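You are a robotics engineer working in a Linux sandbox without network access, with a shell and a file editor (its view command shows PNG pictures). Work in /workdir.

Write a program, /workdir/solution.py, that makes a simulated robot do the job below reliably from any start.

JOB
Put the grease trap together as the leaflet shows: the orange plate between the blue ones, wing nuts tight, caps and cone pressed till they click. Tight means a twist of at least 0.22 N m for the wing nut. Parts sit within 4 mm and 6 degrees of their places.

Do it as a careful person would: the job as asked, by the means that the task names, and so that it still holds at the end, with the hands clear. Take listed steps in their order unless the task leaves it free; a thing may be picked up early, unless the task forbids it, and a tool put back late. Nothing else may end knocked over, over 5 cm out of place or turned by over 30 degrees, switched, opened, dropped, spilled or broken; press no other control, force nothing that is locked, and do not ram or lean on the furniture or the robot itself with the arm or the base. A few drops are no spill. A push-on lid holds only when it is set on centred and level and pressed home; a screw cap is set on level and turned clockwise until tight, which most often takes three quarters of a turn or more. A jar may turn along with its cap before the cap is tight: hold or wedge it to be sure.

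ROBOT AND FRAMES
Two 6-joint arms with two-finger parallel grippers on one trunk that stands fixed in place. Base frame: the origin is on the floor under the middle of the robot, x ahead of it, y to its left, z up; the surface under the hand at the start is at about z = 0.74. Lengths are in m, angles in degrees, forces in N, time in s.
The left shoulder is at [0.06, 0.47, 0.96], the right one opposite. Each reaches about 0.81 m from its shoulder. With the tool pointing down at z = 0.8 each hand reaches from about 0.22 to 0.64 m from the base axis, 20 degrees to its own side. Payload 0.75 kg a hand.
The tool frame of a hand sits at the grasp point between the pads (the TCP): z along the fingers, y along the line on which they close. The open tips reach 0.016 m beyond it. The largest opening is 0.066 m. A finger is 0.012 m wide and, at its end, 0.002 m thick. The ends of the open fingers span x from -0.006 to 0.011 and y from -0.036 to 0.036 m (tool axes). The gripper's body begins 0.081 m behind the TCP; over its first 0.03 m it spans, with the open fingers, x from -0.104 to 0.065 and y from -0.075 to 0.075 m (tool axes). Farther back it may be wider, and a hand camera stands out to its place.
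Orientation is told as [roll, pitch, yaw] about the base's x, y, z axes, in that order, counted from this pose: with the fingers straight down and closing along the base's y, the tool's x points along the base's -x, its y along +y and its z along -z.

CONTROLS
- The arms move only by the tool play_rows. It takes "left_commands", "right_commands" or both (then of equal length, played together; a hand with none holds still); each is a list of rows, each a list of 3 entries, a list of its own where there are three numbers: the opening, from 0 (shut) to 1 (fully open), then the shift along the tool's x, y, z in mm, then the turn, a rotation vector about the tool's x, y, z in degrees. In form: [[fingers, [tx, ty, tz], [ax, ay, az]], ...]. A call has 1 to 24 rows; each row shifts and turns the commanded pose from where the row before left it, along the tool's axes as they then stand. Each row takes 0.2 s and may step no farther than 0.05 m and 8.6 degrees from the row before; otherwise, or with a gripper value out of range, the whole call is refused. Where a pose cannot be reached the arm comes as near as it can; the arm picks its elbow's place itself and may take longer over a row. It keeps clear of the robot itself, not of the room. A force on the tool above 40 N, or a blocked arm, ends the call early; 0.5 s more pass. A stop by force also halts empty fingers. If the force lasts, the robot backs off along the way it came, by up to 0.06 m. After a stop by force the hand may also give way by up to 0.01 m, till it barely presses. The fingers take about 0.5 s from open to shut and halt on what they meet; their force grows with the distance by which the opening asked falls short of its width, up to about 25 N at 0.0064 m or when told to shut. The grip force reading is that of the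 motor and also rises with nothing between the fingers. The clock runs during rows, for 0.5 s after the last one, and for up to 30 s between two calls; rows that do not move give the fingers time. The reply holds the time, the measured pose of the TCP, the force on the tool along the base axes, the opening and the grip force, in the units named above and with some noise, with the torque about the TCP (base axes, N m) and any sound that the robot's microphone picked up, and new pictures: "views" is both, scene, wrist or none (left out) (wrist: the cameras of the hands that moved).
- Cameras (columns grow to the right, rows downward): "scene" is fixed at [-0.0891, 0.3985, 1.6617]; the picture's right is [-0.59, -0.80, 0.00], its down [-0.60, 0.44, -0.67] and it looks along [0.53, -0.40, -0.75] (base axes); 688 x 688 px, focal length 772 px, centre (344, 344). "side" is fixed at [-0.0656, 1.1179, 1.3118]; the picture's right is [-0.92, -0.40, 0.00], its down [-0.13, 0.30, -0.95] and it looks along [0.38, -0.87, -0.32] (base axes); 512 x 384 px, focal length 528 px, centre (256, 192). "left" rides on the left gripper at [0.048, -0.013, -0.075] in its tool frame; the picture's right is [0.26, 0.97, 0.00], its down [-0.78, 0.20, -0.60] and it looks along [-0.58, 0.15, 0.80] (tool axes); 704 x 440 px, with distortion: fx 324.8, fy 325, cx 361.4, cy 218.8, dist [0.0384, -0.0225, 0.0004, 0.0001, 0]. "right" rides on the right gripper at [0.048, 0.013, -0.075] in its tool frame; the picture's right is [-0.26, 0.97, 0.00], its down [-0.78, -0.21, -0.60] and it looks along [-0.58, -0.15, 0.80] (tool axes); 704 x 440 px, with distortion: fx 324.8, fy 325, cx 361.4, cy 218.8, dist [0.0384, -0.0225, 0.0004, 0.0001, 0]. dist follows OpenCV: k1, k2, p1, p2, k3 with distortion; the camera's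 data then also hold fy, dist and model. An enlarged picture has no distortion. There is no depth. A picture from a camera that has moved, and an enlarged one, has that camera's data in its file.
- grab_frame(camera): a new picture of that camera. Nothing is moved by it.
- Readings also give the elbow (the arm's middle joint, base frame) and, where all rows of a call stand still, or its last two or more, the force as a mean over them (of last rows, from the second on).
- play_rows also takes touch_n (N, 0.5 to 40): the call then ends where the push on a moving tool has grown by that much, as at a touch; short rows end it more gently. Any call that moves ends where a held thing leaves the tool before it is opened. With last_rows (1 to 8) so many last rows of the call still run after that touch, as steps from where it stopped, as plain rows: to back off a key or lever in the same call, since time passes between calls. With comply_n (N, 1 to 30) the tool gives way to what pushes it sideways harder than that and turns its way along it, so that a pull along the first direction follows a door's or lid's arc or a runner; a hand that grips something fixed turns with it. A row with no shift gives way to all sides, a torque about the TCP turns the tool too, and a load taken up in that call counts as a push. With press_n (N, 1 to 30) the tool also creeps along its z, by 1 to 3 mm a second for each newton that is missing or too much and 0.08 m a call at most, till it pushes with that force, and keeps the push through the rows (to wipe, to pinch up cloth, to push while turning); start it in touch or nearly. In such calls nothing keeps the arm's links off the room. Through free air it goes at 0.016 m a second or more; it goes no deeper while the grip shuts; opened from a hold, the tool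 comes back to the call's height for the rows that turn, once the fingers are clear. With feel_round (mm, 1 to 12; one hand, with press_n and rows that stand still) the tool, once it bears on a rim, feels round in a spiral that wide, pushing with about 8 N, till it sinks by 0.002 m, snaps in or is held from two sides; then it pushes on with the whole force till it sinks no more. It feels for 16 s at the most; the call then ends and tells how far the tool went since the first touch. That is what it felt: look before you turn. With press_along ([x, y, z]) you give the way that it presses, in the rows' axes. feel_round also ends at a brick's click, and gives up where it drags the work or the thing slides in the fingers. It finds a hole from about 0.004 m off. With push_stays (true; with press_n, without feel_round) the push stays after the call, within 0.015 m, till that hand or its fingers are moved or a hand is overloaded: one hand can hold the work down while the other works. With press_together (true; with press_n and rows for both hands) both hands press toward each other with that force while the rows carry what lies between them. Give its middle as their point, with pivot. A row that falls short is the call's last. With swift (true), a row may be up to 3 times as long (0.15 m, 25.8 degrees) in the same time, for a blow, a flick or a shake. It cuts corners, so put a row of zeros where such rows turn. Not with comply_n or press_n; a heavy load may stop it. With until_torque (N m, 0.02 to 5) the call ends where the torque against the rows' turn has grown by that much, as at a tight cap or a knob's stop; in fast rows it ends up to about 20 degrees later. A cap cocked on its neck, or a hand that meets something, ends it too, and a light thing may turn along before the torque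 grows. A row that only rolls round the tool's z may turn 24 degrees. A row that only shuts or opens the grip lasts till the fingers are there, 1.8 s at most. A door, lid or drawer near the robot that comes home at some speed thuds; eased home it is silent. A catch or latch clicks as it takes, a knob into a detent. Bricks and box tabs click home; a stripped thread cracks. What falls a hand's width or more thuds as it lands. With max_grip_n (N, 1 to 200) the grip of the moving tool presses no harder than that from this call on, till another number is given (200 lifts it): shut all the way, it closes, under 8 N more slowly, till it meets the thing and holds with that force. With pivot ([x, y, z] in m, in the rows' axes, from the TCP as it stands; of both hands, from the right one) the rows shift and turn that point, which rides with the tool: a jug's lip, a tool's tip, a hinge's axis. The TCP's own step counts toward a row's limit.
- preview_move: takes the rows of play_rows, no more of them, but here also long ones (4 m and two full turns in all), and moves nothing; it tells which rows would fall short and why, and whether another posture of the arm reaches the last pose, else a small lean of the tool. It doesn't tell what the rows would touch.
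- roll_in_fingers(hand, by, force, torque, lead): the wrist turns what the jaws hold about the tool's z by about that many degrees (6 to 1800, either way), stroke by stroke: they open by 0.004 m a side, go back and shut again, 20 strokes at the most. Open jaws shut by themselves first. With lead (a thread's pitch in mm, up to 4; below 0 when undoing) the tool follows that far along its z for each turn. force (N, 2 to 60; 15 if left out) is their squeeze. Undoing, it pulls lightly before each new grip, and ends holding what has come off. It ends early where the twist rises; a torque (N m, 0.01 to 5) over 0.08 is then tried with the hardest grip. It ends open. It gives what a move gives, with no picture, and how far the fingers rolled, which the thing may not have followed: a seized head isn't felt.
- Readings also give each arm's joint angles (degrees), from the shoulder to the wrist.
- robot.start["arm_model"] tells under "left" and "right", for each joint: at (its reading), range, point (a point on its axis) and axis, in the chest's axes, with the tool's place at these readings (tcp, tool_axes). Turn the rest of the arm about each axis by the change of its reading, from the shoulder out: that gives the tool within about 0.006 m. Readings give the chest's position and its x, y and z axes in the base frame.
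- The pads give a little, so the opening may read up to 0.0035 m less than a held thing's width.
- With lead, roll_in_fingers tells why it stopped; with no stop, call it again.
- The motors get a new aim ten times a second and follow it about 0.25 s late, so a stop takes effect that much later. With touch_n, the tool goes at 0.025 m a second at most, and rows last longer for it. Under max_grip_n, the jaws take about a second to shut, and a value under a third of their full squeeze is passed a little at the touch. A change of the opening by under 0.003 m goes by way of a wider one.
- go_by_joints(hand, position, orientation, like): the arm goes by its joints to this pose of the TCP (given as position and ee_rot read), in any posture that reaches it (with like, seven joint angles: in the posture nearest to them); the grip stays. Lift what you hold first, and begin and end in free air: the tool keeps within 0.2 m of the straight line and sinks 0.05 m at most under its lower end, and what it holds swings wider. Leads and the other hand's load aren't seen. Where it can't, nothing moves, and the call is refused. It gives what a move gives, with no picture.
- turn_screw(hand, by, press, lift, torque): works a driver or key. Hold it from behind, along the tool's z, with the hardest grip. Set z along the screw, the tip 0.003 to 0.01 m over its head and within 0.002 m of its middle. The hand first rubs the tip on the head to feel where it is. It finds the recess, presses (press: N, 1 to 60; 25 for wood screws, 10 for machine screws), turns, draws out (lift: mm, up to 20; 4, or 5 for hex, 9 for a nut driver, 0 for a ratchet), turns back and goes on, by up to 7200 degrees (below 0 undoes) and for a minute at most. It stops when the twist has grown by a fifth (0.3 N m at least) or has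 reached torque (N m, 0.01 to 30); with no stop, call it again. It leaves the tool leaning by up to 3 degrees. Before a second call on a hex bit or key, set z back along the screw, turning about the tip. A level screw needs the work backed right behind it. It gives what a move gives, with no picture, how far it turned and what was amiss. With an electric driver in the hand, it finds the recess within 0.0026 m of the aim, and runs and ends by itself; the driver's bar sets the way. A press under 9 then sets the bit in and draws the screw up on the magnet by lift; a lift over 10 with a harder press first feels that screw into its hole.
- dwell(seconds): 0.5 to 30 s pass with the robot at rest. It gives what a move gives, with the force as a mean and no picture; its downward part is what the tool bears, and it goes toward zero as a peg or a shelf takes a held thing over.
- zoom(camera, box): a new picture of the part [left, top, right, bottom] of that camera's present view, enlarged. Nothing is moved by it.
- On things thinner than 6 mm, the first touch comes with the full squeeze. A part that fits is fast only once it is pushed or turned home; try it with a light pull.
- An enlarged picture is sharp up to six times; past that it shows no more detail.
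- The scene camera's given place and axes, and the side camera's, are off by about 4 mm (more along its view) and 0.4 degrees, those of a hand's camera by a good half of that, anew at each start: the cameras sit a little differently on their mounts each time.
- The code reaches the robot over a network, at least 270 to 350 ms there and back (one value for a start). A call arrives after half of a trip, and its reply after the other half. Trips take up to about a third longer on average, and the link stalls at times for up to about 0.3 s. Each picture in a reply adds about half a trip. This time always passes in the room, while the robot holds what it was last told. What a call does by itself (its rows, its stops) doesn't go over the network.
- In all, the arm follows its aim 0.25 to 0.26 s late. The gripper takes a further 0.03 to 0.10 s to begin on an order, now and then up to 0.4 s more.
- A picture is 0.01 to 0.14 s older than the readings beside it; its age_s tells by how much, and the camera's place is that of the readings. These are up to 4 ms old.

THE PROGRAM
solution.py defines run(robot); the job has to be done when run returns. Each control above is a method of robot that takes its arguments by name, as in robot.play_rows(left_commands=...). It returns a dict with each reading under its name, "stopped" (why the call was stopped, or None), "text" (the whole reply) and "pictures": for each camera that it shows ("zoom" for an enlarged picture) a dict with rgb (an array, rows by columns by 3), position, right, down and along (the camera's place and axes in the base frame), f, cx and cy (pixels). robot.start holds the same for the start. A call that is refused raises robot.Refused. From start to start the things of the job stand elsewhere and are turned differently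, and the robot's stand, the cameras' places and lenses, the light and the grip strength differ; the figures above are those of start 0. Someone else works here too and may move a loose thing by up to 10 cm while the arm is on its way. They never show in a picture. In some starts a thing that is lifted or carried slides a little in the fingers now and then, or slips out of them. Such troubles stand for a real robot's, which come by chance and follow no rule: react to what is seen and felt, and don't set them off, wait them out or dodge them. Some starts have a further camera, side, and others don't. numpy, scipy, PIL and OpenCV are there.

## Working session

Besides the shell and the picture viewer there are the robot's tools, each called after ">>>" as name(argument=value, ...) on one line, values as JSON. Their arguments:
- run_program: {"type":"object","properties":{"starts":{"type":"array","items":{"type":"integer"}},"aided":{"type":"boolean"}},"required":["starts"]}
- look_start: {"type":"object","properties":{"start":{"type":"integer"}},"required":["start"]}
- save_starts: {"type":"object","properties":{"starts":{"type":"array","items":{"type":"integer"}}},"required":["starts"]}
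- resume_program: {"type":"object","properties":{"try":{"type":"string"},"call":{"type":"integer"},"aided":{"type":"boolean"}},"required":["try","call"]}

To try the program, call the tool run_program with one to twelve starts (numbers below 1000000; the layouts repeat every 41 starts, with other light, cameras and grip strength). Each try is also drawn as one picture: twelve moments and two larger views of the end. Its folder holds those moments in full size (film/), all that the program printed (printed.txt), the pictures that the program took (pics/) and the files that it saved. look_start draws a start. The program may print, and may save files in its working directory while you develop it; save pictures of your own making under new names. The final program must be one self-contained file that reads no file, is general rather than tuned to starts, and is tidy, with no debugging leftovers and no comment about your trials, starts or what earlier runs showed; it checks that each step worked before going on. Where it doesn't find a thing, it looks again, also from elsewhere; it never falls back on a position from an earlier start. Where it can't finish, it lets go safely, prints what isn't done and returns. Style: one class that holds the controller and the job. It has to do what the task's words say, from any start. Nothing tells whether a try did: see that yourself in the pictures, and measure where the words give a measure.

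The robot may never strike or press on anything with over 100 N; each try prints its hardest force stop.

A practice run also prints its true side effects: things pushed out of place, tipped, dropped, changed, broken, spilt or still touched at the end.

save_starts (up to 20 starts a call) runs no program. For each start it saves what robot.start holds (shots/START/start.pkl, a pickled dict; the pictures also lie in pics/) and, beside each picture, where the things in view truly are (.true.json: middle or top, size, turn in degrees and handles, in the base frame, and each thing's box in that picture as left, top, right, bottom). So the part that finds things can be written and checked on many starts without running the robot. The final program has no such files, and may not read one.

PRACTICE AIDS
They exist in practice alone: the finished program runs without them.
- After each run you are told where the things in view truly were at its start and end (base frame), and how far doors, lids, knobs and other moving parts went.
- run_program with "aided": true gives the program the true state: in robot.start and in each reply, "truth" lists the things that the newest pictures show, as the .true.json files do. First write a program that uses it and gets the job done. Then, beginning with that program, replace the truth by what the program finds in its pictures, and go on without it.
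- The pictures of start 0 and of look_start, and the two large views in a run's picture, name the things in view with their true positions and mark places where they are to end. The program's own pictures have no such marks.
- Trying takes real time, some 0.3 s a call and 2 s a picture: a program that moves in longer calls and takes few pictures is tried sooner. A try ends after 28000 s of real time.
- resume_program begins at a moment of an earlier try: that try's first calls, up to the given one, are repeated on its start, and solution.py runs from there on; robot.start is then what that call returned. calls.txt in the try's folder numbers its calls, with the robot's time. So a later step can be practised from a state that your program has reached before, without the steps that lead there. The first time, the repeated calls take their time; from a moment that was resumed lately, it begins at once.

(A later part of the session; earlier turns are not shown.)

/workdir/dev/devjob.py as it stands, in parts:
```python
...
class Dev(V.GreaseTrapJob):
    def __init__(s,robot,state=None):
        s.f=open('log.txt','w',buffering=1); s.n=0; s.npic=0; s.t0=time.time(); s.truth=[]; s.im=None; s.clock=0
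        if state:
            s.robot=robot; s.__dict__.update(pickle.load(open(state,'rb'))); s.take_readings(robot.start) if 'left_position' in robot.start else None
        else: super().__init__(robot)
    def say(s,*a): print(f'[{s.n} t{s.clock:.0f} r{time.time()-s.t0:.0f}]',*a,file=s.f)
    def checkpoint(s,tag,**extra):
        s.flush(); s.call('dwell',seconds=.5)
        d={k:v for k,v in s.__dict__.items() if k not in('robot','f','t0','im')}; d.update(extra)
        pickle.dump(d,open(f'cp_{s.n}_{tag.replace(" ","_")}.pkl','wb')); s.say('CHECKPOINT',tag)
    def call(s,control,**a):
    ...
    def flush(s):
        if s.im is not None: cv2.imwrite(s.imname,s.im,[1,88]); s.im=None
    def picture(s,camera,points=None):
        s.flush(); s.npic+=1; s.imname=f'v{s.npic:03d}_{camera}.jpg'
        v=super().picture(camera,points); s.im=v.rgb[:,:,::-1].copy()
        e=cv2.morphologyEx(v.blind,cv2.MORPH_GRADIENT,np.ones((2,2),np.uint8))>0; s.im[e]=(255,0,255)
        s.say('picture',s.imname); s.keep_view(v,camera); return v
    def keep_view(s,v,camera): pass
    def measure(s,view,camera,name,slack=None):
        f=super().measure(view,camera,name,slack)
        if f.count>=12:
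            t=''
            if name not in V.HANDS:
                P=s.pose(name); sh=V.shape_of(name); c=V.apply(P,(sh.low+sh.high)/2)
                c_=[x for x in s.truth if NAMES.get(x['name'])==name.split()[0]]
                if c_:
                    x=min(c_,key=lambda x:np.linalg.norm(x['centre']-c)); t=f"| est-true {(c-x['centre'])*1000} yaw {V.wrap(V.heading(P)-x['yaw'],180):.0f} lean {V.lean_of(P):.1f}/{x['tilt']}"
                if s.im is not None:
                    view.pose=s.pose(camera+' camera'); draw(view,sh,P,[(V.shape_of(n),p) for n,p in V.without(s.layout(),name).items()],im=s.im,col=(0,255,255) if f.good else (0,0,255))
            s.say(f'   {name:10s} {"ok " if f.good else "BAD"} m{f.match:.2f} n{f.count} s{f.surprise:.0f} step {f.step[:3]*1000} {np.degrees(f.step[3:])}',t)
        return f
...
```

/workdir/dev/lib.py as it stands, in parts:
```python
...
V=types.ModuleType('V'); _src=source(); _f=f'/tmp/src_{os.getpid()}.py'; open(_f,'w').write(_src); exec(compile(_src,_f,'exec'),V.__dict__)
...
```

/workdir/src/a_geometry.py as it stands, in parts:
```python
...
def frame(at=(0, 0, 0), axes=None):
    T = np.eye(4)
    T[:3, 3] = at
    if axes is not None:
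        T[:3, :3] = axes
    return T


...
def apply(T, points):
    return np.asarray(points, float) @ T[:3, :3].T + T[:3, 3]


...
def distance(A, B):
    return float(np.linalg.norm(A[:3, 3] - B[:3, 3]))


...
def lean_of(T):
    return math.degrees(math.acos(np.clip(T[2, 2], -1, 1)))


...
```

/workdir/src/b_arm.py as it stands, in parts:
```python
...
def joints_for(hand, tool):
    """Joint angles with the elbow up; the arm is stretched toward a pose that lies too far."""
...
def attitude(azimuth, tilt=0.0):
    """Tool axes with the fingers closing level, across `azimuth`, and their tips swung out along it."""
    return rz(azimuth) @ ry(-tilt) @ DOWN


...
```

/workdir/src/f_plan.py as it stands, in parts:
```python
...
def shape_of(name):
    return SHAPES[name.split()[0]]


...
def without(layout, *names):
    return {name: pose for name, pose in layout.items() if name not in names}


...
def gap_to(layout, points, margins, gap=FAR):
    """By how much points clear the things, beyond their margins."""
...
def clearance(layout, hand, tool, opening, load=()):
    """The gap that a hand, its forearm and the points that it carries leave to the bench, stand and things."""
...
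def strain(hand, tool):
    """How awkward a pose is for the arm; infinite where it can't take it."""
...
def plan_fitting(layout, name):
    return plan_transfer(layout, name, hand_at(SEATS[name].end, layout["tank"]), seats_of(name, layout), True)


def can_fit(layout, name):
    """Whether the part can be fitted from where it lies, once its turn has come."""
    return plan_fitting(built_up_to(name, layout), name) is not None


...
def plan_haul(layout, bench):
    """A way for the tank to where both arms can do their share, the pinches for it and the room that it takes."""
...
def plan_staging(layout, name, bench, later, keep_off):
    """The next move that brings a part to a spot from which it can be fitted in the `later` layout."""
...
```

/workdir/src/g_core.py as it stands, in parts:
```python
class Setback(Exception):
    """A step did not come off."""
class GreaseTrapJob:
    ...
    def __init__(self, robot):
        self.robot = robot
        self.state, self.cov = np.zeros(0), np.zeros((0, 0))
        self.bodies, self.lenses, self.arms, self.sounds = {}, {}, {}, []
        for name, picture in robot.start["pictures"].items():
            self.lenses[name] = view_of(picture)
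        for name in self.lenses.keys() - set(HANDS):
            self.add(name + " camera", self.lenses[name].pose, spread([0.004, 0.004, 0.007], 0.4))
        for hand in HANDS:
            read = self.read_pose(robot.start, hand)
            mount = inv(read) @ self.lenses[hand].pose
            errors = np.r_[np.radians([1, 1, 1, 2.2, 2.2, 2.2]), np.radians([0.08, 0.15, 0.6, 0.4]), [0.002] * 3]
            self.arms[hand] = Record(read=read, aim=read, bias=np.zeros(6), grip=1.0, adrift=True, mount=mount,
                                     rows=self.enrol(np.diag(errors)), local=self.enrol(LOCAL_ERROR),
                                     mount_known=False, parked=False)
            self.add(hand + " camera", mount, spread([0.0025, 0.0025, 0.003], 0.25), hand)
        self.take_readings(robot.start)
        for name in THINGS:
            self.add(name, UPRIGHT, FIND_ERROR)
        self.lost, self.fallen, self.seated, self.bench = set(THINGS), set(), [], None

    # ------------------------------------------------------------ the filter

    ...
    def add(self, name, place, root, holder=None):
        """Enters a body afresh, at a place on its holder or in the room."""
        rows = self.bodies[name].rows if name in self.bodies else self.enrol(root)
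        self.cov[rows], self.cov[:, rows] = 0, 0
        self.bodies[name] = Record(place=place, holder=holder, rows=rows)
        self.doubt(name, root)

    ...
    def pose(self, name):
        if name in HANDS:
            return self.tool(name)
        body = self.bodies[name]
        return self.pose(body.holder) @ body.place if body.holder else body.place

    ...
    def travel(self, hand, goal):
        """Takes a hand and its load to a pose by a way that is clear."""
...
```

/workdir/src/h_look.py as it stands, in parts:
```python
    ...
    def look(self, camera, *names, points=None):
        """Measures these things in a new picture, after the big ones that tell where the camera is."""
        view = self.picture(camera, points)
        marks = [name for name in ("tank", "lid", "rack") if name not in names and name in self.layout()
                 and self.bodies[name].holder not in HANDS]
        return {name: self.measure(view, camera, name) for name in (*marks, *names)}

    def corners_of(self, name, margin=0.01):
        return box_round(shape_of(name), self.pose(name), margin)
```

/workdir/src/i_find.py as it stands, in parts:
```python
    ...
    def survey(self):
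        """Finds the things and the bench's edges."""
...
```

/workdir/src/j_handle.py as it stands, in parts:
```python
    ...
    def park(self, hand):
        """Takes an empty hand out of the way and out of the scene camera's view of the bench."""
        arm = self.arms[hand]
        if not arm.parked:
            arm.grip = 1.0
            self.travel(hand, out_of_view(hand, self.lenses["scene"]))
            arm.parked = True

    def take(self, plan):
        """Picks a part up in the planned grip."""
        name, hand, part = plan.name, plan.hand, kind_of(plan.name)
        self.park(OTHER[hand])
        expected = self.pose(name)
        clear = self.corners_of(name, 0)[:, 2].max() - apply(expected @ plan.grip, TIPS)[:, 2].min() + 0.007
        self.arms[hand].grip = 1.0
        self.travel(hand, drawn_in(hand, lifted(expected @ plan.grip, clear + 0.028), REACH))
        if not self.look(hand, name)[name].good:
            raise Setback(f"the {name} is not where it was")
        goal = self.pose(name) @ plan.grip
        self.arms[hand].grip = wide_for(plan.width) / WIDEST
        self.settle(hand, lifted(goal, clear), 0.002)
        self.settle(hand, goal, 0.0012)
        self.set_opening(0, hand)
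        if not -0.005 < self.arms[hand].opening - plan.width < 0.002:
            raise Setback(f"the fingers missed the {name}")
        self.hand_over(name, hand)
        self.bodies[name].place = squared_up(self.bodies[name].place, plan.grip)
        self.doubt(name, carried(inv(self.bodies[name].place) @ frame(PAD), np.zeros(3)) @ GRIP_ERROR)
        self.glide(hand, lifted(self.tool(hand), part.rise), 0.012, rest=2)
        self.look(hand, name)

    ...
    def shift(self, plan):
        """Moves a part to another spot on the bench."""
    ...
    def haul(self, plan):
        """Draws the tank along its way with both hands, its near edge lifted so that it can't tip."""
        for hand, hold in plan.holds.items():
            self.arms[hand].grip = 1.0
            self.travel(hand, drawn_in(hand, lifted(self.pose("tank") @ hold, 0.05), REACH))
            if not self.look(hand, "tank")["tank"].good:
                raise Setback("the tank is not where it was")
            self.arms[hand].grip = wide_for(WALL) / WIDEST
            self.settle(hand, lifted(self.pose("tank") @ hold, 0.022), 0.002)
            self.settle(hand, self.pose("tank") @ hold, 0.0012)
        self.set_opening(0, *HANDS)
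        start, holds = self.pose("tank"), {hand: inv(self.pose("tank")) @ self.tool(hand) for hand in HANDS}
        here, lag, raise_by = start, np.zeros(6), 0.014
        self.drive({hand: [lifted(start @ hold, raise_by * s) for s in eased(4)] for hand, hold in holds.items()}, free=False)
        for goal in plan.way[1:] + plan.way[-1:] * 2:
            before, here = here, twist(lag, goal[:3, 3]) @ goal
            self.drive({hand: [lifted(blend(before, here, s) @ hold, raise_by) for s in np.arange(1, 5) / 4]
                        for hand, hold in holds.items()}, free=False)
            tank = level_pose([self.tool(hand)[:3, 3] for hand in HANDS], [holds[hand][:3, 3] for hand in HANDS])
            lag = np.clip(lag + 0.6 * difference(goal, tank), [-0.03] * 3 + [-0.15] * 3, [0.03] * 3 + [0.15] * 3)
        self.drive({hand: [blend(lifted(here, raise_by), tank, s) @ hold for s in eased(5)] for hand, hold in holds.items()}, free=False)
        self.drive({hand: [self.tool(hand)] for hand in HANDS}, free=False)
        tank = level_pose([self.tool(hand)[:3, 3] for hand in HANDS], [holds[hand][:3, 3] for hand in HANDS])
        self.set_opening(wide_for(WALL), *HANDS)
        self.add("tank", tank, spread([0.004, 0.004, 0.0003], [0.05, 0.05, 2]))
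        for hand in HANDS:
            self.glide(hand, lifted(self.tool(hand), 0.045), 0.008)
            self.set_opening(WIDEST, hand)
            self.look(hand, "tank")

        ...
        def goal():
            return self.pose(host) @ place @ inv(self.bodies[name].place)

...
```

```bash
cd /workdir; cat > src/k_job.py <<'E'
    # ------------------------------------------------------------ the job

    def make_way(self):
        """Moves one part that is in the tank's way or would end up out of reach, or else hauls the tank."""
        layout = self.layout()
        self.way = self.way or plan_haul(layout, self.bench)
        if self.way is None:
            raise Setback("the tank can't be brought within reach")
        loose = [name for name in SEATS if name not in RACKED and name not in self.seated]
        blocking = [name for name in loose if gap_to({name: layout[name]}, self.way.swept, 0.012) < 0]
        later = without(layout, *blocking) | {"tank": self.way.way[-1]}
        moving = blocking + [name for name in loose if name not in blocking and not can_fit(later, name)]
        for name in moving:
            plan = plan_staging(layout, name, self.bench, without(later, *moving), [self.way.swept])
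            if plan:
                return self.shift(plan)
        if blocking:
            raise Setback(f"there is no room for the {blocking[0]}")
        self.haul(self.way)
        self.hauled = True

    def fit_next(self):
        """Fits the part whose turn it is, or first brings it within reach."""
        name, layout = next(name for name in SEATS if name not in self.seated), self.layout()
        plan = plan_fitting(layout, name)
        if plan:
            self.take(plan)
            self.insert(plan)
            self.seated.append(name)
            return
        plan = plan_staging(layout, name, self.bench, without(layout, name), [])
        if plan is None:
            raise Setback(f"the {name} can't be taken up")
        self.shift(plan)

    def advance(self):
        if self.lost:
            self.way = None
            self.find_lost()
        elif self.hauled:
            self.fit_next()
        else:
            self.make_way()
E
python3 - <<'E'
p='/workdir/src/g_core.py'; s=open(p).read()
s=s.replace('''set(THINGS), set(), [], None
''','''set(THINGS), set(), [], None
        self.way, self.hauled = None, False
''')
open(p,'w').write(s)
p='/workdir/src/h_look.py'; s=open(p).read()
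s=s.replace('''    def corners_of(''','''    def check(self, camera, name):
        """Measures a loose thing and those round it; one that is not in its place counts as lost."""
        layout = self.layout()
        near = [n for n in layout if n != name and not self.bodies[n].holder and distance(layout[n], layout[name]) < 0.14
                and n not in ("tank", "lid", "rack")]
        fits = self.look(camera, name, *near)
        self.lost |= {n for n, found in fits.items() if not self.bodies[n].holder and found.count > 60 and found.match < 0.25}
        if not fits[name].good:
            self.lost.add(self.bodies[name].holder or name)
        if self.lost:
            raise Setback("not where it was: " + ", ".join(sorted(self.lost)))

    def corners_of(''')
open(p,'w').write(s)
p='/workdir/src/j_handle.py'; s=open(p).read()
s=s.replace('''        if not self.look(hand, name)[name].good:
            raise Setback(f"the {name} is not where it was")
''','''        self.check(hand, name)
''').replace('''            if not self.look(hand, "tank")["tank"].good:
                raise Setback("the tank is not where it was")
''','''            self.check(hand, "tank")
''')
open(p,'w').write(s)
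p='/workdir/dev/devjob.py'; s=open(p).read()
s=s.replace('''        if state:
''','''        if robot.start.get('clock',0)>0:
            key=f"{robot.start['clock']:.1f}"; c=[f for f in sorted(glob.glob('/workdir/runs/*/cp_*.pkl')) if f'_t{key}_' in f or f.endswith('cp_20_surveyed.pkl') or f.endswith('cp_21_surveyed.pkl')]
            state=min(c[::-1],key=lambda f:round(sum(np.linalg.norm(pickle.load(open(f,'rb'))['arms'][h].read[:3,3]-robot.start[h+'_position']) for h in V.HANDS)+(f'_t{key}_' not in f)*.001,4))
            s.way,s.hauled=None,False; print('resuming',state)
        if state:
''').replace("f'cp_{s.n}_{tag","f'cp_{s.n}_t{s.clock:.1f}_{tag")
s+='''    def shift(s,p): s.say('SHIFT',p.name,p.hand,p.goal[:3,3].round(3),'tilt',round(180-V.lean_of(p.goal@p.grip))); super().shift(p)
    def take(s,p): s.say('TAKE',p.name,p.hand,'tilt',round(180-V.lean_of(p.goal@p.grip)),f'cost {p.cost:.1f}'); super().take(p)
    def haul(s,p): s.checkpoint('haul'); s.say('HAUL',p.way[-1][:3,3]); super().haul(p)
    def insert(s,p): s.say('INSERT',p.name); super().insert(p)
    def find_lost(s): s.say('FIND',s.lost); super().find_lost()
'''
open(p,'w').write(s)
E
cat > solution.py <<'E'
import sys; sys.path.insert(0,'/workdir/dev')
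from devjob import *
def run(robot):
    J=Dev(robot)
    try:
        if J.bench is None: J.survey(); J.checkpoint('surveyed')
        bad=0
        while not J.hauled and bad<3:
            try: J.advance()
            except V.Setback as e:
                J.say('SETBACK',e); bad+=1
                if not J.lost: break
        J.checkpoint('hauled')
    finally: J.flush()
E
sed -i 's/if V.held_by//' dev/devjob.py; cat runs/016_start1/calls.txt | tail -3
```

```text
18 57.1 s zoom
19 58.0 s zoom
20 59.7 s dwell
```

>>> resume_program(try="016_start1", call=20, aided=true)

```text
start 1: the program ran to its end; ended at 128 s after 18 calls; force stops 0; side effects: none; picture: runs/017_start1/film.png
truly, at the start (base frame, m): baffle plate middle [0.657, 0.241, 0.801], turned -90.0 degrees; weir plate middle [0.657, 0.296, 0.801], turned -90.0 degrees; baffle plate middle [0.657, 0.186, 0.801], turned -90.0 degrees; scrap basket middle [0.437, 0.202, 0.774], turned 120.0 degrees; standpipe middle [0.386, 0.011, 0.782], turned 63.0 degrees; trap lid middle [0.474, -0.497, 0.756], turned 102.0 degrees; pipe cap middle [0.391, -0.068, 0.748], turned 117.0 degrees; wing nut middle [0.325, -0.075, 0.752], turned 171.0 degrees; wing nut middle [0.332, -0.25, 0.752], turned -97.0 degrees; inlet cone middle [0.385, -0.154, 0.768], turned 98.0 degrees; vent cap middle [0.402, -0.27, 0.749], turned -143.0 degrees; grease trap tank middle [0.535, -0.05, 0.808], turned -90.0 degrees
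truly, at the end (base frame, m): baffle plate middle [0.657, 0.241, 0.801], turned -90.0 degrees; weir plate middle [0.657, 0.296, 0.801], turned -90.0 degrees; baffle plate middle [0.657, 0.186, 0.801], turned -90.0 degrees; scrap basket middle [0.437, 0.202, 0.774], turned 120.0 degrees; standpipe middle [0.386, 0.011, 0.782], turned 63.0 degrees; trap lid middle [0.474, -0.497, 0.756], turned 102.0 degrees; pipe cap middle [0.391, -0.068, 0.748], turned 117.0 degrees; wing nut middle [0.325, -0.075, 0.752], turned 171.0 degrees; wing nut middle [0.332, -0.25, 0.752], turned -97.0 degrees; inlet cone middle [0.385, -0.154, 0.768], turned 98.0 degrees; vent cap middle [0.402, -0.27, 0.749], turned -143.0 degrees; slotted drying block middle [0.657, 0.241, 0.767], turned -90.0 degrees; grease trap tank middle [0.535, -0.05, 0.808], turned -90.0 degrees
resuming /workdir/runs/016_start1/cp_20_surveyed.pkl
```

```bash
cd /workdir; cut -c1-190 runs/017_start1/log.txt; ls runs/017_start1
```

```text
[20 t60 r3] SHIFT basket left [0.42 0.32 0.74] tilt 0
[20 t60 r3] TAKE basket left tilt 0 cost 0.1
[22 t70 r14]  drive l 39 to [0.45 0.19 0.86] miss [-0.62  3.48 -6.25] [0.4 0.6 0.3] F [-6.   5.   2.3] op 66.2 {'rest': 2}
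[23 t70 r16] picture v015_left.jpg
[23 t70 r16]    tank       ok  m0.60 n145 s16 step [-2.16 -6.51  3.64] [-0.14 -2.28  1.79] | est-true [ 5.67 -3.53  0.58] yaw 0 lean 0.0/0
[23 t70 r16]    rack       ok  m0.71 n195 s22 step [-0.24  1.25  1.16] [-0.29 -0.25  0.11] | est-true [ 5.76 -3.26  0.43] yaw -0 lean 0.1/0
[23 t70 r17]    basket     BAD m0.33 n530 s28 step [-0.06  1.74 -0.2 ] [-0.11  0.25 -0.2 ] | est-true [ 6.45 -5.04 -1.12] yaw 1 lean 0.0/0
[23 t70 r17] SETBACK not where it was: basket
[23 t70 r17] FIND {'basket'}
[25 t82 r28]  drive l 38 to [0.1  0.67 0.96] miss [0.33 0.99 2.99] [ 0.6 -0.2 -0.2] F [2.8 6.2 1.3] op 66.2 {'rest': 2}
[26 t82 r30] picture v016_scene.jpg
[26 t82 r31]    tank       ok  m0.77 n558 s3 step [0.39 0.04 0.04] [-0.01 -0.02  0.04] 
[26 t82 r31]    rack       ok  m0.70 n297 s1 step [ 0.03  0.18 -0.13] [-0.01 -0.01 -0.04] 
[26 t82 r31]    lid        ok  m0.77 n253 s3 step [-0.42  0.01  0.09] [ 0.01 -0.    0.01] | est-true [ 6.71 -4.17 -0.37] yaw 0 lean 0.0/0
[26 t82 r31]   confirm basket scene [0.44 0.2  0.74] -64
[27 t82 r35] picture v017_scene.jpg
[27 t82 r36]    basket     ok  m0.73 n740 s1 step [-0.01  0.01  0.27] [0.09 0.02 0.01] | est-true [ 6.46 -5.14 -1.16] yaw 1 lean 0.0/0
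[27 t82 r36]   -> True
[27 t82 r39] SHIFT basket left [0.42 0.32 0.74] tilt 0
[27 t82 r39] TAKE basket left tilt 0 cost 0.1
[29 t98 r53]  drive l 39 to [0.45 0.19 0.86] miss [ 1.21  2.66 -4.41] [0.5 0.3 0.3] F [-7.6  6.2  1.3] op 66.2 {'rest': 2}
[30 t98 r55] picture v018_left.jpg
[30 t98 r55]    tank       ok  m0.63 n153 s26 step [-0.84  1.04  4.17] [-1.03 -0.31 -0.11] | est-true [ 5.75 -3.14  0.2 ] yaw 0 lean 0.0/0
[30 t98 r55]    rack       ok  m0.77 n189 s9 step [ 1.12 -0.39 -0.53] [-0.14 -0.02 -0.32] | est-true [ 6.02 -2.78  0.33] yaw -0 lean 0.1/0
[30 t98 r55]    basket     BAD m0.44 n516 s20 step [0.22 0.31 1.05] [-0.19  0.35 -0.15] | est-true [ 6.63 -4.51 -1.16] yaw 0 lean 0.0/0
[30 t98 r55] SETBACK not where it was: basket
[30 t98 r55] FIND {'basket'}
[32 t109 r68]  drive l 39 to [0.1  0.67 0.96] miss [1.81 0.59 1.6 ] [ 0.2 -0.5 -0.4] F [ 2.   6.3 -0.6] op 66.2 {'rest': 2}
[33 t109 r71] picture v019_scene.jpg
[33 t109 r71]    tank       ok  m0.78 n558 s2 step [0.26 0.05 0.04] [ 0.   -0.02  0.01] 
[33 t109 r71]    rack       ok  m0.71 n298 s1 step [ 0.01  0.11 -0.11] [-0.01 -0.01 -0.02] 
[33 t109 r71]    lid        ok  m0.77 n253 s2 step [-0.33  0.03  0.09] [ 0.01 -0.01  0.01] | est-true [ 6.29 -3.64 -0.32] yaw 0 lean 0.0/0
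[33 t109 r72]   confirm basket scene [0.44 0.2  0.74] -64
[34 t109 r76] picture v020_scene.jpg
[34 t109 r77]    basket     ok  m0.73 n740 s1 step [-0.01  0.    0.19] [0.09 0.02 0.01] | est-true [ 6.62 -4.57 -1.18] yaw 0 lean 0.0/0
[34 t109 r77]   -> True
[34 t109 r79] SHIFT basket left [0.42 0.32 0.74] tilt 0
[34 t109 r79] TAKE basket left tilt 0 cost 0.1
[36 t126 r95]  drive l 39 to [0.45 0.19 0.86] miss [-0.24  2.68 -5.72] [0.4 0.8 0.3] F [-7.2  5.4  1. ] op 66.2 {'rest': 2}
[37 t126 r97] picture v021_left.jpg
[37 t126 r98]    tank       ok  m0.63 n148 s2 step [-0.15 -0.14  1.22] [-0.24  0.06 -0.1 ] | est-true [ 5.92 -3.13  0.23] yaw 0 lean 0.1/0
[37 t126 r98]    rack       ok  m0.79 n179 s4 step [0.31 0.17 0.11] [-0.13 -0.11 -0.1 ] | est-true [ 6.02 -2.68  0.31] yaw -0 lean 0.1/0
[37 t126 r98]    basket     BAD m0.43 n518 s21 step [0.3  0.36 0.97] [-0.24  0.32 -0.1 ] | est-true [ 6.63 -4.46 -1.18] yaw 0 lean 0.0/0
[37 t126 r98] SETBACK not where it was: basket
[38 t128 r101] CHECKPOINT hauled
calls.txt
cp_38_t128.3_hauled.pkl
film
film.png
log.txt
pics
printed.txt
solution.py
v015_left.jpg
v016_scene.jpg
v017_scene.jpg
v018_left.jpg
v019_scene.jpg
v020_scene.jpg
v021_left.jpg
```

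```bash
cd /workdir; cat tmp/mm.py; python3 - <<'E'
import cv2,numpy as np
a=cv2.imread('runs/017_start1/v021_left.jpg'); cv2.imwrite('tmp/m.png',cv2.resize(a,None,fx=2,fy=2,interpolation=cv2.INTER_CUBIC))
E
```

```text
import sys, cv2, numpy as np
# usage: mm.py out cols files...
out=sys.argv[1]; cols=int(sys.argv[2]); ims=[cv2.imread(f) for f in sys.argv[3:]]
h=max(i.shape[0] for i in ims); w=max(i.shape[1] for i in ims)
rows=(len(ims)+cols-1)//cols
M=np.zeros((rows*h,cols*w,3),np.uint8)
for k,(i,f) in enumerate(zip(ims,sys.argv[3:])):
    r,c=divmod(k,cols); M[r*h:r*h+i.shape[0],c*w:c*w+i.shape[1]]=i
    cv2.putText(M,f.split('/')[-1],(c*w+4,r*h+16),0,0.55,(0,255,255),1)
if M.shape[1]>2100:
    s=2100/M.shape[1]; M=cv2.resize(M,None,fx=s,fy=s,interpolation=cv2.INTER_AREA)
cv2.imwrite(out,M)
```

View /workdir/tmp/m.png

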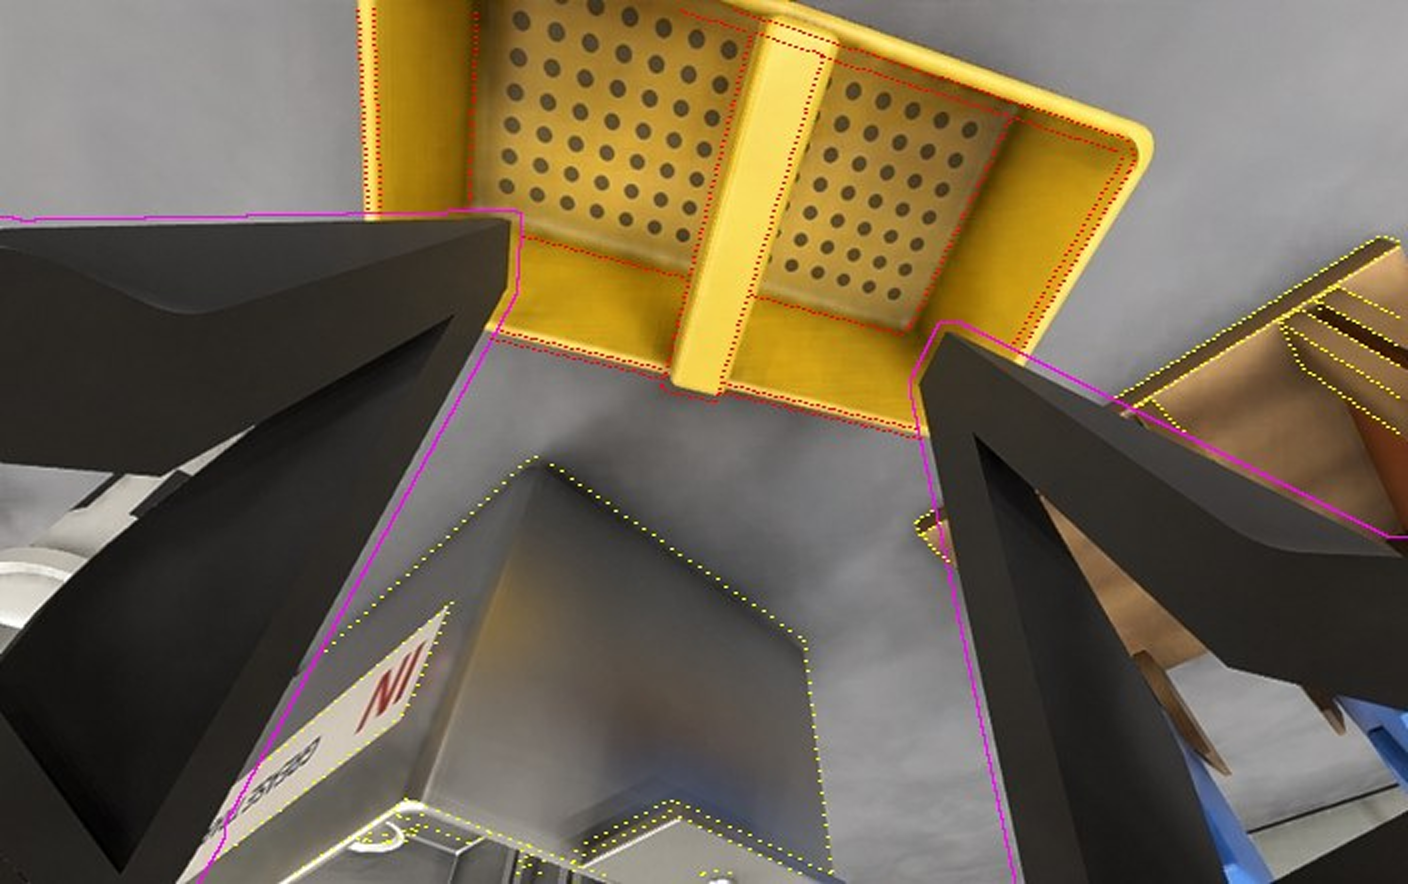

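```bash
cd /workdir; cat dev/bundle.py; sed -n 30,60p dev/shapes.py; python3 - <<'E'
import pickle
D=pickle.load(open('tmp/truths.pkl','rb'))
seen={}
for st in range(41):
    for t in D[st]: seen.setdefault(t['name'],set()).add(str((t['size'],t['foot_top_z'])))
for k,v in seen.items(): print(k,list(v)[:4])
print(D[1][0])
E
```

```text
from lib import *; import shapes
def bundle(name,p,obs,free,iters=5,sig=2.0,reach=14,others=lambda o:()):
    # obs: list of dict(view,T0,root,z)
    p=dict(p); p0=dict(p)
    for it in range(iters):
        S=shapes.build(V,name,p); D=[(shapes.build(V,name,{**p,k:p[k]+.01}).points-S.points)/.01 for k in free]
        data=[]
        for o in obs:
            T=V.twist(o['root']@o['z'],o['pivot'])@o['T0']; L=[]
            for v in o.get('views') or [o['view']]:
                c=V.contour(v,S,T,o.get('others',()))
                if len(c.at)<20: continue
                lev=V.leverage(v,c,o['pivot']+o['root'][:3]@o['z'])
                Jp=np.stack([np.sum(lev[:,:3]*((d[c.ends[:,0]]*(1-c.share[:,None])+d[c.ends[:,1]]*c.share[:,None])@T[:3,:3].T),1) for d in D],1)
                k=2.5 if v.f>1000 and 'views' in o else 1
                off,mer=V.crossings(v,c,reach); L.append((lev@o['root']/k,Jp/k,off/k,mer))
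            if L: data.append((o,*map(np.vstack,zip(*L)),np.zeros(6)))
        dp=np.zeros(len(free))
        for blur in ([6,5,4,3,2] if it<iters-2 else [2.5,2,1.5,1.2]):
            H=np.eye(len(free))/sig**2; g=-(np.array([p[k]-p0[k] for k in free])+dp)/sig**2; back=[]; ms=[]
            for o,Jz,Jp,off,mer,dz in data:
                miss=off-(Jz@dz+Jp@dp)[:,None]; vote=mer*np.exp(-.5*(miss/blur/1.3)**2); b=vote.argmax(1); r=np.arange(len(b)); w=vote[r,b]/2; e=miss[r,b]; ms.append(vote[r,b].mean()); o['m']=ms[-1]
                A=np.linalg.inv(Jz.T*w@Jz+np.eye(6)); B=Jz.T*w@Jp; a=Jz.T@(w*e)-(o['z']+dz)
                H+=Jp.T*w@Jp-B.T@A@B; g+=Jp.T@(w*e)-B.T@A@a; back.append((A,B,a,dz))
            s=np.linalg.solve(H,g); dp+=s
            for A,B,a,dz in back: dz+=A@(a-B@s)
        for k,d in zip(free,dp): p[k]+=d
        for o,*_,dz in data: o['z']=o['z']+dz
    sd=np.sqrt(np.diag(np.linalg.inv(H)))
    print(name,len(data),'match',np.round(np.mean(ms),2),' '.join(f'{k}={p[k]:.2f}'+('?' if s>.3 else '') for k,s in zip(free,sd)))
    return p
def start_obs(view,S,T0,root,pivot=None,others=()):
    pivot=T0[:3,3] if pivot is None else pivot
    r=V.fit([view],S,T0,root,others,pivot,rounds=4)
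    return dict(view=view,T0=T0,root=root,pivot=pivot,z=np.linalg.lstsq(root,r.step,rcond=None)[0],m=r.match,others=others)
def pose_of(o): return V.twist(o['root']@o['z'],o['pivot'])@o['T0']
        G=V.GREEN
        s=[V.slab((-p.hx,p.hx),(-p.hy,p.hy),(0,p.t),G),V.slab((p.h0,p.h1),(-p.hw,p.hw),(p.t,p.hz),G),V.lathe([(p.vo,p.t),(p.vo,p.vz),(p.vi,p.vz),(p.vi,p.t+.1)],G,p.vx),V.lathe([(p.io,p.t),(p.io,p.iz),(p.ii+1.7,p.iz),(p.ii,p.iz-1.7),(p.ii,p.t+.1)],G,p.ix)]
        s+=[V.lathe([(p.hr,1),(p.hr,p.t+.1)],V.NOTHING,k*p.sx,16) for k in(-1,1)]
    if name=='basket':
        s=[V.tub([(p.hx,p.hy,p.r,0),(p.hx,p.hy,p.r,p.H),(p.hx-p.wall,p.hy-p.wall,2,p.H),(p.hx-p.wall,p.hy-p.wall,2,p.fl)],V.YELLOW),V.slab((-p.hx2,p.hx2),(-p.hw,p.hw),(p.hb,p.hz),V.YELLOW)]
    if name=='baffle':
        B=V.BLUE; t=(-p.t,p.t)
        s=[V.slab(t,(-p.hy,p.hy),(p.b,p.H),B),V.slab(t,(-p.hy,-p.ly),(0,p.b),B),V.slab(t,(p.ly,p.hy),(0,p.b),B),V.slab((-p.tt,p.tt),(-p.ty,p.ty),(p.t0,p.t1),B)]
    if name=='weir':
        B=V.ORANGE; t=(-p.t,p.t)
        s=[V.slab(t,(-p.hy,p.hy),(0,p.n),B),V.slab(t,(-p.hy,-p.ly),(p.n,p.H),B),V.slab(t,(p.ly,p.hy),(p.n,p.H),B),V.slab(t,(-p.ny,p.ny),(p.n,p.t0),B),V.slab((-p.tt,p.tt),(-p.ty,p.ty),(p.t0,p.t1),B)]
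    if name=='pipe': s=[V.lathe([(p.r-1.2,0),(p.r,1.2),(p.r,p.z0),(p.R,p.z0),(p.R,p.z1),(p.rt,p.z1),(p.rt,p.H-1.2),(p.rt-1.2,p.H),(p.ri,p.H),(p.ri,1)],V.WHITE)]
    if name=='cap': s=[V.lathe([(p.r,0),(p.r,p.H-p.c),(p.r-p.c,p.H)],V.RED)]
    if name=='vent': s=[V.lathe([(p.r,0),(p.r,p.H-p.c),(p.r-p.c,p.H)],V.BLACK)]
    if name=='cone': s=[V.lathe([(p.r-1.2,0),(p.r,1.2),(p.r,p.z0),(p.R,p.z1),(p.R,p.H),(p.Ri,p.H),(p.Ri,p.z1+1),(p.ri,p.z0),(p.ri,1)],V.GREY)]
    if name=='nut':
        s=[V.lathe([(p.r,0),(p.r,p.H),(p.ri,p.H),(p.ri,1)],V.BLACK,sides=24)]
        s+=[V.prism([(p.z0,k*p.w0),(p.z1,k*p.w1),(p.z2,k*p.w2),(p.z3,k*p.w3),(p.z4,k*p.w4)],1,-p.t,p.t,V.BLACK) for k in(-1,1)]
    if name=='rack':
        s=[V.slab((-p.hx,p.hx),(-p.hy,p.hy),(0,p.t),V.WOOD)]
        s+=[V.slab((x+m*p.g,x+m*p.pt),(k*p.y0,k*p.y1),(p.t,p.H),V.WOOD) for x in(-p.d,0,p.d) for m in(-1,1) for k in(-1,1)]
    return V.mesh(*s)

def finger_pieces(V,opening):
    np=V.np; a=np.radians(np.arange(-30,151,30))
    P=[np.array([(-27.5,7,-59),(24.4,7,-59),(24.4,33,-59),(-27.5,32,-59),(-1.3,0,16.5),(8.7,0,16.5),(8.7,.8,16.5),(-1.3,.8,16.5)]),
       np.array([(17.6+10*np.cos(t),y,-48.8+10*np.sin(t)) for t in a for y in(7,27)]),np.array([(x,y,z) for x in(-28,21.5) for y in(7,27) for z in(-74,-48)])]
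    return [(p/1000+[0,opening/2,0])*[1,k,1] for p in P for k in(1,-1)]
baffle plate ['([0.012, 0.141, 0.106], [0.748, 0.853])']
weir plate ['([0.012, 0.141, 0.106], [0.748, 0.853])']
scrap basket ['([0.072, 0.138, 0.068], [0.74, 0.808])']
standpipe ['([0.039, 0.039, 0.085], [0.74, 0.825])']
trap lid ['([0.336, 0.154, 0.033], [0.74, 0.773])']
pipe cap ['([0.041, 0.041, 0.017], [0.74, 0.757])']
wing nut ['([0.042, 0.019, 0.024], [0.74, 0.764])']
inlet cone ['([0.052, 0.052, 0.056], [0.74, 0.796])']
vent cap ['([0.036, 0.036, 0.018], [0.74, 0.758])']
grease trap tank ['([0.336, 0.15, 0.137], [0.74, 0.877])']
slotted drying block ['([0.16, 0.15, 0.055], [0.74, 0.795])']
{'name': 'baffle plate', 'centre': [0.657, 0.241, 0.801], 'size': [0.012, 0.141, 0.106], 'yaw': -90.0, 'tilt': 0, 'foot_top_z': [0.748, 0.853]}
```

```bash
cd /workdir; python3 - <<'E'
p='/workdir/dev/devjob.py'; s=open(p).read()
s=s.replace('''        if s.im is not None: cv2.imwrite(s.imname,s.im,[1,88]); s.im=None
''','''        if s.im is not None:
            cv2.imwrite(s.imname,s.im,[1,88]); s.im=None; v=s._view
            pickle.dump(dict(name=s.imname,png=cv2.imencode('.png',v.rgb)[1],blind=cv2.imencode('.png',v.blind)[1],f=v.f,centre=v.centre,pose=v.pose,layout=s._layout,fits=s._fits),open('views.pkl','ab'))
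''').replace("s.keep_view(v,camera); return v","s._view=v; s._layout=s.layout(); s._fits={}; return v").replace("    def keep_view(s,v,camera): pass\n","")
s=s.replace("if k not in('robot','f','t0','im')","if k not in('robot','f','t0','im') and k[0]!='_'")
s=s.replace('''        if f.count>=12:
''','''        if s.im is not None: view.pose=s.pose(camera+' camera'); s._layout=s.layout(); s._fits[name]=f.match
        if f.count>=12:
''')
open(p,'w').write(s)
p='/workdir/dev/lib.py'; s=open(p).read()
s+='''def views(run):
    f=open(f'/workdir/runs/{run}/views.pkl','rb'); out=[]
    while True:
        try: d=pickle.load(f)
        except EOFError: return out
        rgb=cv2.imdecode(d['png'],1)
        out.append(V.Record(name=d['name'],rgb=rgb,smooth=cv2.GaussianBlur(rgb.astype(np.float32),(0,0),.8),blind=cv2.imdecode(d['blind'],0),f=d['f'],centre=d['centre'],pose=d['pose'],size=np.array(rgb.shape[1::-1]),layout=d['layout'],fits=d['fits']))
'''
open(p,'w').write(s)
E
cat > dev/tour.py <<'E'
from devjob import *
def tour(J,name,count=6,hands=V.HANDS,at=None,far=None):
    L=J.layout(); sh=V.shape_of(name); c=V.apply(L[name],sh.middle if at is None else at); opts=[]
    for h in hands:
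        for az in range(0,360,30):
            for t in(-40,-20,0,20,40,54):
                for d in (0,.02,.04):
                    R=V.attitude(az,t); T=V.frame(c-R@[.012,0,(far or .035+1.0*min(sh.radius,.09))+d],R)
                    if V.strain(h,T)<4 and V.clearance(L,h,T,.066)>.012:
                        e=V.apply(T@J.arms[h].mount,[0,0,0])-c; opts.append((h,T,e/np.linalg.norm(e),V.strain(h,T))); break
    h=max(hands,key=lambda h:sum(o[0]==h for o in opts)); opts=[o for o in opts if o[0]==h]
    if not opts: return
    ch=[min(opts,key=lambda o:o[2][2])]
    while len(ch)<count: ch.append(max(opts,key=lambda o:min(np.linalg.norm(o[2]-k[2]) for k in ch)-.03*o[3]))
    ch.sort(key=lambda o:V.joints_for(h,o[1])[5])
    J.park(V.OTHER[h])
    for o in ch:
        try: J.travel(h,o[1]); J.say('TOUR',name); J.look(h,name); J._fits['target']=name
        except V.Setback as e: J.say('SETBACK',e)
E
cat > solution.py <<'E'
import sys; sys.path.insert(0,'/workdir/dev')
from tour import *
def run(robot):
    J=Dev(robot)
    try:
        for n in('basket','weir','baffle in','pipe','cap','nut in','cone','vent','lid'): tour(J,n,4 if n in('weir','baffle in','cap','vent','cone') else 6)
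        tour(J,'tank',5,far=.13)
    finally: J.flush()
E
```

```text
(no output)
```

>>> resume_program(try="016_start1", call=20, aided=true)

```text
start 1: the program ran to its end; ended at 585 s after 148 calls; force stops 0; side effects: none; picture: runs/018_start1/film.png
truly, at the start (base frame, m): baffle plate middle [0.657, 0.241, 0.801], turned -90.0 degrees; weir plate middle [0.657, 0.296, 0.801], turned -90.0 degrees; baffle plate middle [0.657, 0.186, 0.801], turned -90.0 degrees; scrap basket middle [0.437, 0.202, 0.774], turned 120.0 degrees; standpipe middle [0.386, 0.011, 0.782], turned 63.0 degrees; trap lid middle [0.474, -0.497, 0.756], turned 102.0 degrees; pipe cap middle [0.391, -0.068, 0.748], turned 117.0 degrees; wing nut middle [0.325, -0.075, 0.752], turned 171.0 degrees; wing nut middle [0.332, -0.25, 0.752], turned -97.0 degrees; inlet cone middle [0.385, -0.154, 0.768], turned 98.0 degrees; vent cap middle [0.402, -0.27, 0.749], turned -143.0 degrees; grease trap tank middle [0.535, -0.05, 0.808], turned -90.0 degrees
truly, at the end (base frame, m): baffle plate middle [0.657, 0.241, 0.801], turned -90.0 degrees; weir plate middle [0.657, 0.296, 0.801], turned -90.0 degrees; baffle plate middle [0.657, 0.186, 0.801], turned -90.0 degrees; scrap basket middle [0.441, 0.197, 0.774], turned 124.0 degrees; standpipe middle [0.386, 0.011, 0.782], turned 63.0 degrees; trap lid middle [0.474, -0.497, 0.756], turned 102.0 degrees; pipe cap middle [0.391, -0.068, 0.748], turned 117.0 degrees; wing nut middle [0.325, -0.075, 0.752], turned 171.0 degrees; wing nut middle [0.332, -0.25, 0.752], turned -97.0 degrees; inlet cone middle [0.385, -0.154, 0.768], turned 98.0 degrees; vent cap middle [0.481, -0.247, 0.749], turned -147.0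 degrees; grease trap tank middle [0.535, -0.05, 0.808], turned -90.0 degrees; slotted drying block middle [0.657, 0.241, 0.767], turned -90.0 degrees; grease trap leaflet middle [0.799, -0.296, 0.873], turned -93.0 degrees
resuming /workdir/runs/016_start1/cp_20_surveyed.pkl
```

```bash
cd /workdir; grep -v drive runs/018_start1/log.txt | cut -c1-170 | awk '/TOUR/{t=$5} {if ($4==t || /TOUR/==0 && /SETB|!!/) print}' | head -70; cd runs/018_start1; python3 ../../tmp/mm.py ../../tmp/m.png 3 $(ls v*jpg | sed -n '1,15p')
```

```text
[24 t70 r19]    basket     BAD m0.62 n504 s76 step [0.07 2.29 2.87] [ 0.71  0.49 -0.07] | est-true [ 6.78 -4.51 -1.14] yaw 0 lean 0.0/0
[26 t77 r31]    basket     BAD m0.40 n660 s12 step [ 3.4  -6.48  0.92] [-0.81 -0.26 -0.13] | est-true [ 2.78  0.49 -1.14] yaw -4 lean 0.0/0
[28 t82 r40]    basket     BAD m0.37 n533 s14 step [ 0.54 -1.3  -5.09] [-0.77  1.28 -0.45] | est-true [ 2.67  0.62 -1.14] yaw -4 lean 0.0/0
[31 t94 r58]    basket     BAD m0.24 n599 s5 step [1.92 0.08 2.76] [ 0.17 -0.18  0.07] | est-true [ 2.67  0.62 -1.14] yaw -4 lean 0.0/0
[33 t101 r71]    basket     BAD m0.24 n540 s14 step [ 1.31 -1.25 -0.43] [-0.04 -0.26  0.93] | est-true [ 1.01  3.1  -1.13] yaw -4 lean 0.0/0
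[35 t108 r83]    basket     ok  m0.46 n565 s22 step [1.48 6.32 0.16] [0.12 0.1  1.59] | est-true [-0.99  3.47 -1.07] yaw -3 lean 0.0/0
[39 t127 r106]    weir       BAD m0.10 n276 s2 step [-0.28 -2.48 -0.15] [-0.12  0.1  -0.32] | est-true [ 2.31  0.44 -0.71] yaw -0 lean 0.0/0
[42 t137 r122]    weir       BAD m0.81 n373 s34 step [ 1.71  5.79 -0.49] [ 0.73  0.79 -0.29] | est-true [ 2.31  0.44 -0.71] yaw -0 lean 0.0/0
[44 t144 r133]    weir       BAD m0.18 n188 s4 step [-0.87  2.27  1.53] [-0.02 -0.03  0.46] | est-true [ 2.31  0.44 -0.71] yaw -0 lean 0.0/0
[47 t153 r146]    weir       BAD m0.21 n405 s11 step [-0.16 -2.5   3.03] [-0.02 -0.42 -0.38] | est-true [ 2.31  0.44 -0.71] yaw -0 lean 0.0/0
[51 t170 r169]    baffle in  BAD m0.10 n263 s2 step [-0.87  0.47  0.29] [ 0.16  0.08 -0.3 ] | est-true [ 2.53 -0.04 -0.73] yaw -0 lean 0.3/0
[54 t180 r185]    baffle in  BAD m0.12 n163 s5 step [ 1.51 -1.13  0.22] [-0.02 -0.11 -0.36] | est-true [ 2.81 -0.27 -0.74] yaw -0 lean 0.3/0
[58 t197 r207]    baffle in  ok  m0.60 n211 s28 step [-1.04 -0.43 -0.89] [-0.3   0.43 -0.53] | est-true [ 1.48  0.49 -0.47] yaw -0 lean 0.4/0
[61 t208 r223]    baffle in  BAD m0.42 n233 s70 step [ 0.64  2.98 -3.9 ] [ 0.65 -1.56 -0.23] | est-true [ 1.48  0.49 -0.47] yaw -0 lean 0.4/0
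[65 t224 r243]    pipe       ok  m0.75 n282 s2 step [0.23 0.1  0.22] [ 0.09  0.05 -0.07] | est-true [ 2.33 -1.72  0.6 ] yaw 55 lean 0.0/0
[67 t230 r254]    pipe       ok  m0.70 n263 s10 step [ 0.86  0.89 -0.2 ] [ 0.06  0.19 -0.17] | est-true [ 2.47 -1.94  0.43] yaw 55 lean 0.0/0
[69 t236 r264]    pipe       BAD m0.20 n505 s4 step [ 0.64 -1.03  1.32] [-0.07 -0.09  0.01] | est-true [ 2.47 -1.94  0.43] yaw 55 lean 0.0/0
[72 t246 r276]    pipe       BAD m0.14 n408 s6 step [-1.65  2.59 -0.05] [ 0.3   0.16 -0.35] | est-true [ 2.47 -1.94  0.43] yaw 55 lean 0.0/0
[75 t255 r289]    pipe       BAD m0.12 n371 s5 step [ 0.38 -0.7  -0.97] [ 0.03  0.13 -0.26] | est-true [ 2.59 -1.8   0.43] yaw 55 lean 0.0/0
[78 t264 r300]    pipe       BAD m0.39 n247 s16 step [3.47 1.99 0.05] [0.14 0.03 0.35] | est-true [ 2.59 -1.8   0.43] yaw 55 lean 0.0/0
[86 t299 r345]    cap        ok  m0.80 n236 s13 step [0.69 4.03 1.66] [ 1.31 -0.09 -0.14] | est-true [ 2.6  -2.42  0.2 ] yaw 1 lean 0.0/0
[89 t310 r357]    cap        ok  m0.77 n235 s5 step [-0.15  0.86 -0.16] [-0.03 -0.03  0.13] | est-true [ 2.65 -2.49  0.2 ] yaw 2 lean 0.0/0
[92 t318 r368]    cap        BAD m0.24 n184 s9 step [-1.07 -0.82 -0.96] [-0.07 -0.46 -0.04] | est-true [ 2.64 -2.45  0.2 ] yaw 2 lean 0.0/0
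[97 t340 r395]    nut in     BAD m0.23 n191 s4 step [-1.8  -0.76 -0.54] [-0.08 -0.   -0.08] | est-true [ 2.85 -3.53 -0.12] yaw 1 lean 0.0/0
[100 t348 r404]    nut in     ok  m0.77 n170 s18 step [-0.38 -3.42 -1.27] [-0.25 -0.12 -0.72] | est-true [ 2.43 -3.93 -0.62] yaw 1 lean 0.0/0
[102 t352 r411]    nut in     BAD m0.27 n184 s2 step [1.02 0.14 0.35] [ 0.04  0.02 -0.11] | est-true [ 2.43 -3.93 -0.62] yaw 1 lean 0.0/0
[105 t362 r424]    nut in     ok  m0.77 n170 s5 step [-0.25  1.03  0.25] [-0.02  0.08 -0.33] | est-true [ 1.68 -3.46 -0.53] yaw 0 lean 0.0/0
[108 t372 r436]    nut in     ok  m0.80 n195 s5 step [0.69 0.2  0.19] [-0.    0.12 -0.06] | est-true [ 1.44 -3.   -0.46] yaw 0 lean 0.0/0
[110 t377 r444]    nut in     ok  m0.74 n197 s2 step [-0.24  0.68  0.37] [-0.01  0.09  0.01] | est-true [ 1.31 -2.93 -0.44] yaw 0 lean 0.1/0
[115 t398 r467]    cone       ok  m0.81 n339 s16 step [-2.37  2.88 -0.46] [ 0.5   0.06 -0.47] | est-true [ 0.37 -2.42  0.15] yaw 17 lean 0.0/0
[118 t407 r477]    cone       ok  m0.67 n285 s14 step [ 0.1  -2.47 -2.83] [-0.46 -0.07 -0.09] | est-true [ 0.05 -2.76 -0.04] yaw 17 lean 0.0/0
[122 t424 r497]    cone       ok  m0.81 n385 s1 step [-0.18 -0.22 -0.32] [-0.01  0.06 -0.03] | est-true [-0.08 -2.81 -0.11] yaw 17 lean 0.0/0
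[125 t433 r510]    cone       ok  m0.56 n306 s25 step [-1.44  0.7  -0.87] [-0.05 -0.12 -0.23] | est-true [-0.08 -2.81 -0.15] yaw 17 lean 0.0/0
[129 t452 r533]    vent       BAD m0.00 n197 s0 step [-0.01 -0.03 -0.02] [ 0.  0. -0.] | est-true [-78.09 -25.33  -0.59] yaw 76 lean 0.0/0
[132 t460 r543]    vent       BAD m0.04 n174 s0 step [-0.11 -0.1  -0.15] [ 0.01 -0.01 -0.05] | est-true [-78.4  -25.11  -0.59] yaw 76 lean 0.0/0
[135 t471 r555]    vent       BAD m0.00 n220 s0 step [0.01 0.03 0.03] [-0.  0. -0.] | est-true [-78.56 -24.93  -0.6 ] yaw 76 lean 0.0/0
[138 t482 r569]    vent       BAD m0.00 n157 s0 step [-0.04  0.01 -0.05] [-0.01 -0.    0.01] | est-true [-78.78 -24.94  -0.6 ] yaw 76 lean 0.0/0
[142 t499 r592]    lid        BAD m0.50 n671 s122 step [-3.41 -3.26 -1.9 ] [-0.04  0.92 -0.07] | est-true [ 0.05 -1.45  0.07] yaw -0 lean 0.1/0
[144 t506 r602]    lid        ok  m0.62 n340 s23 step [-1.63 -0.25 -0.76] [ 0.31 -0.5  -0.44] | est-true [-0.82 -1.51  0.01] yaw -0 lean 0.1/0
[146 t510 r610]    lid        ok  m0.64 n329 s13 step [-1.44 -0.39  0.2 ] [ 0.02  0.4  -0.16] | est-true [-0.96 -1.58  0.01] yaw -0 lean 0.1/0
[149 t520 r625]    lid        ok  m0.64 n490 s6 step [ 0.34 -1.3   1.07] [-0.01 -0.35 -0.04] | est-true [-1.08 -1.67  0.03] yaw -0 lean 0.1/0
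[152 t530 r638]    lid        ok  m0.48 n390 s4 step [-0.58  0.73  0.28] [ 0.08 -0.09  0.2 ] | est-true [-1.14 -1.63  0.04] yaw -0 lean 0.1/0
[154 t535 r649]    lid        ok  m0.61 n738 s3 step [-0.39 -0.75 -0.58] [ 0.06  0.2  -0.01] | est-true [-1.19 -1.68  0.01] yaw -0 lean 0.1/0
[159 t557 r676]    tank       ok  m0.73 n402 s10 step [-0.08  0.95  0.9 ] [ 0.45  0.11 -0.24] | est-true [-0.15 -2.47  0.65] yaw -0 lean 0.0/0
[162 t568 r687]    tank       ok  m0.67 n374 s15 step [2.32 0.39 0.88] [ 0.4  -0.16 -0.49] | est-true [-0.25 -2.48  0.65] yaw -0 lean 0.0/0
[164 t573 r697]    tank       ok  m0.77 n312 s4 step [0.24 0.1  0.07] [ 0.08  0.16 -0.23] | est-true [-0.27 -2.47  0.65] yaw -0 lean 0.0/0
[166 t579 r706]    tank       ok  m0.71 n473 s2 step [ 0.66  0.7  -0.42] [-0.02  0.04  0.05] | est-true [-0.24 -2.42  0.64] yaw -0 lean 0.0/0
[168 t584 r713]    tank       ok  m0.77 n191 s12 step [-1.6   1.16 -0.29] [-0.14  0.39  0.25] | est-true [-0.27 -2.43  0.65] yaw -0 lean 0.0/0
```

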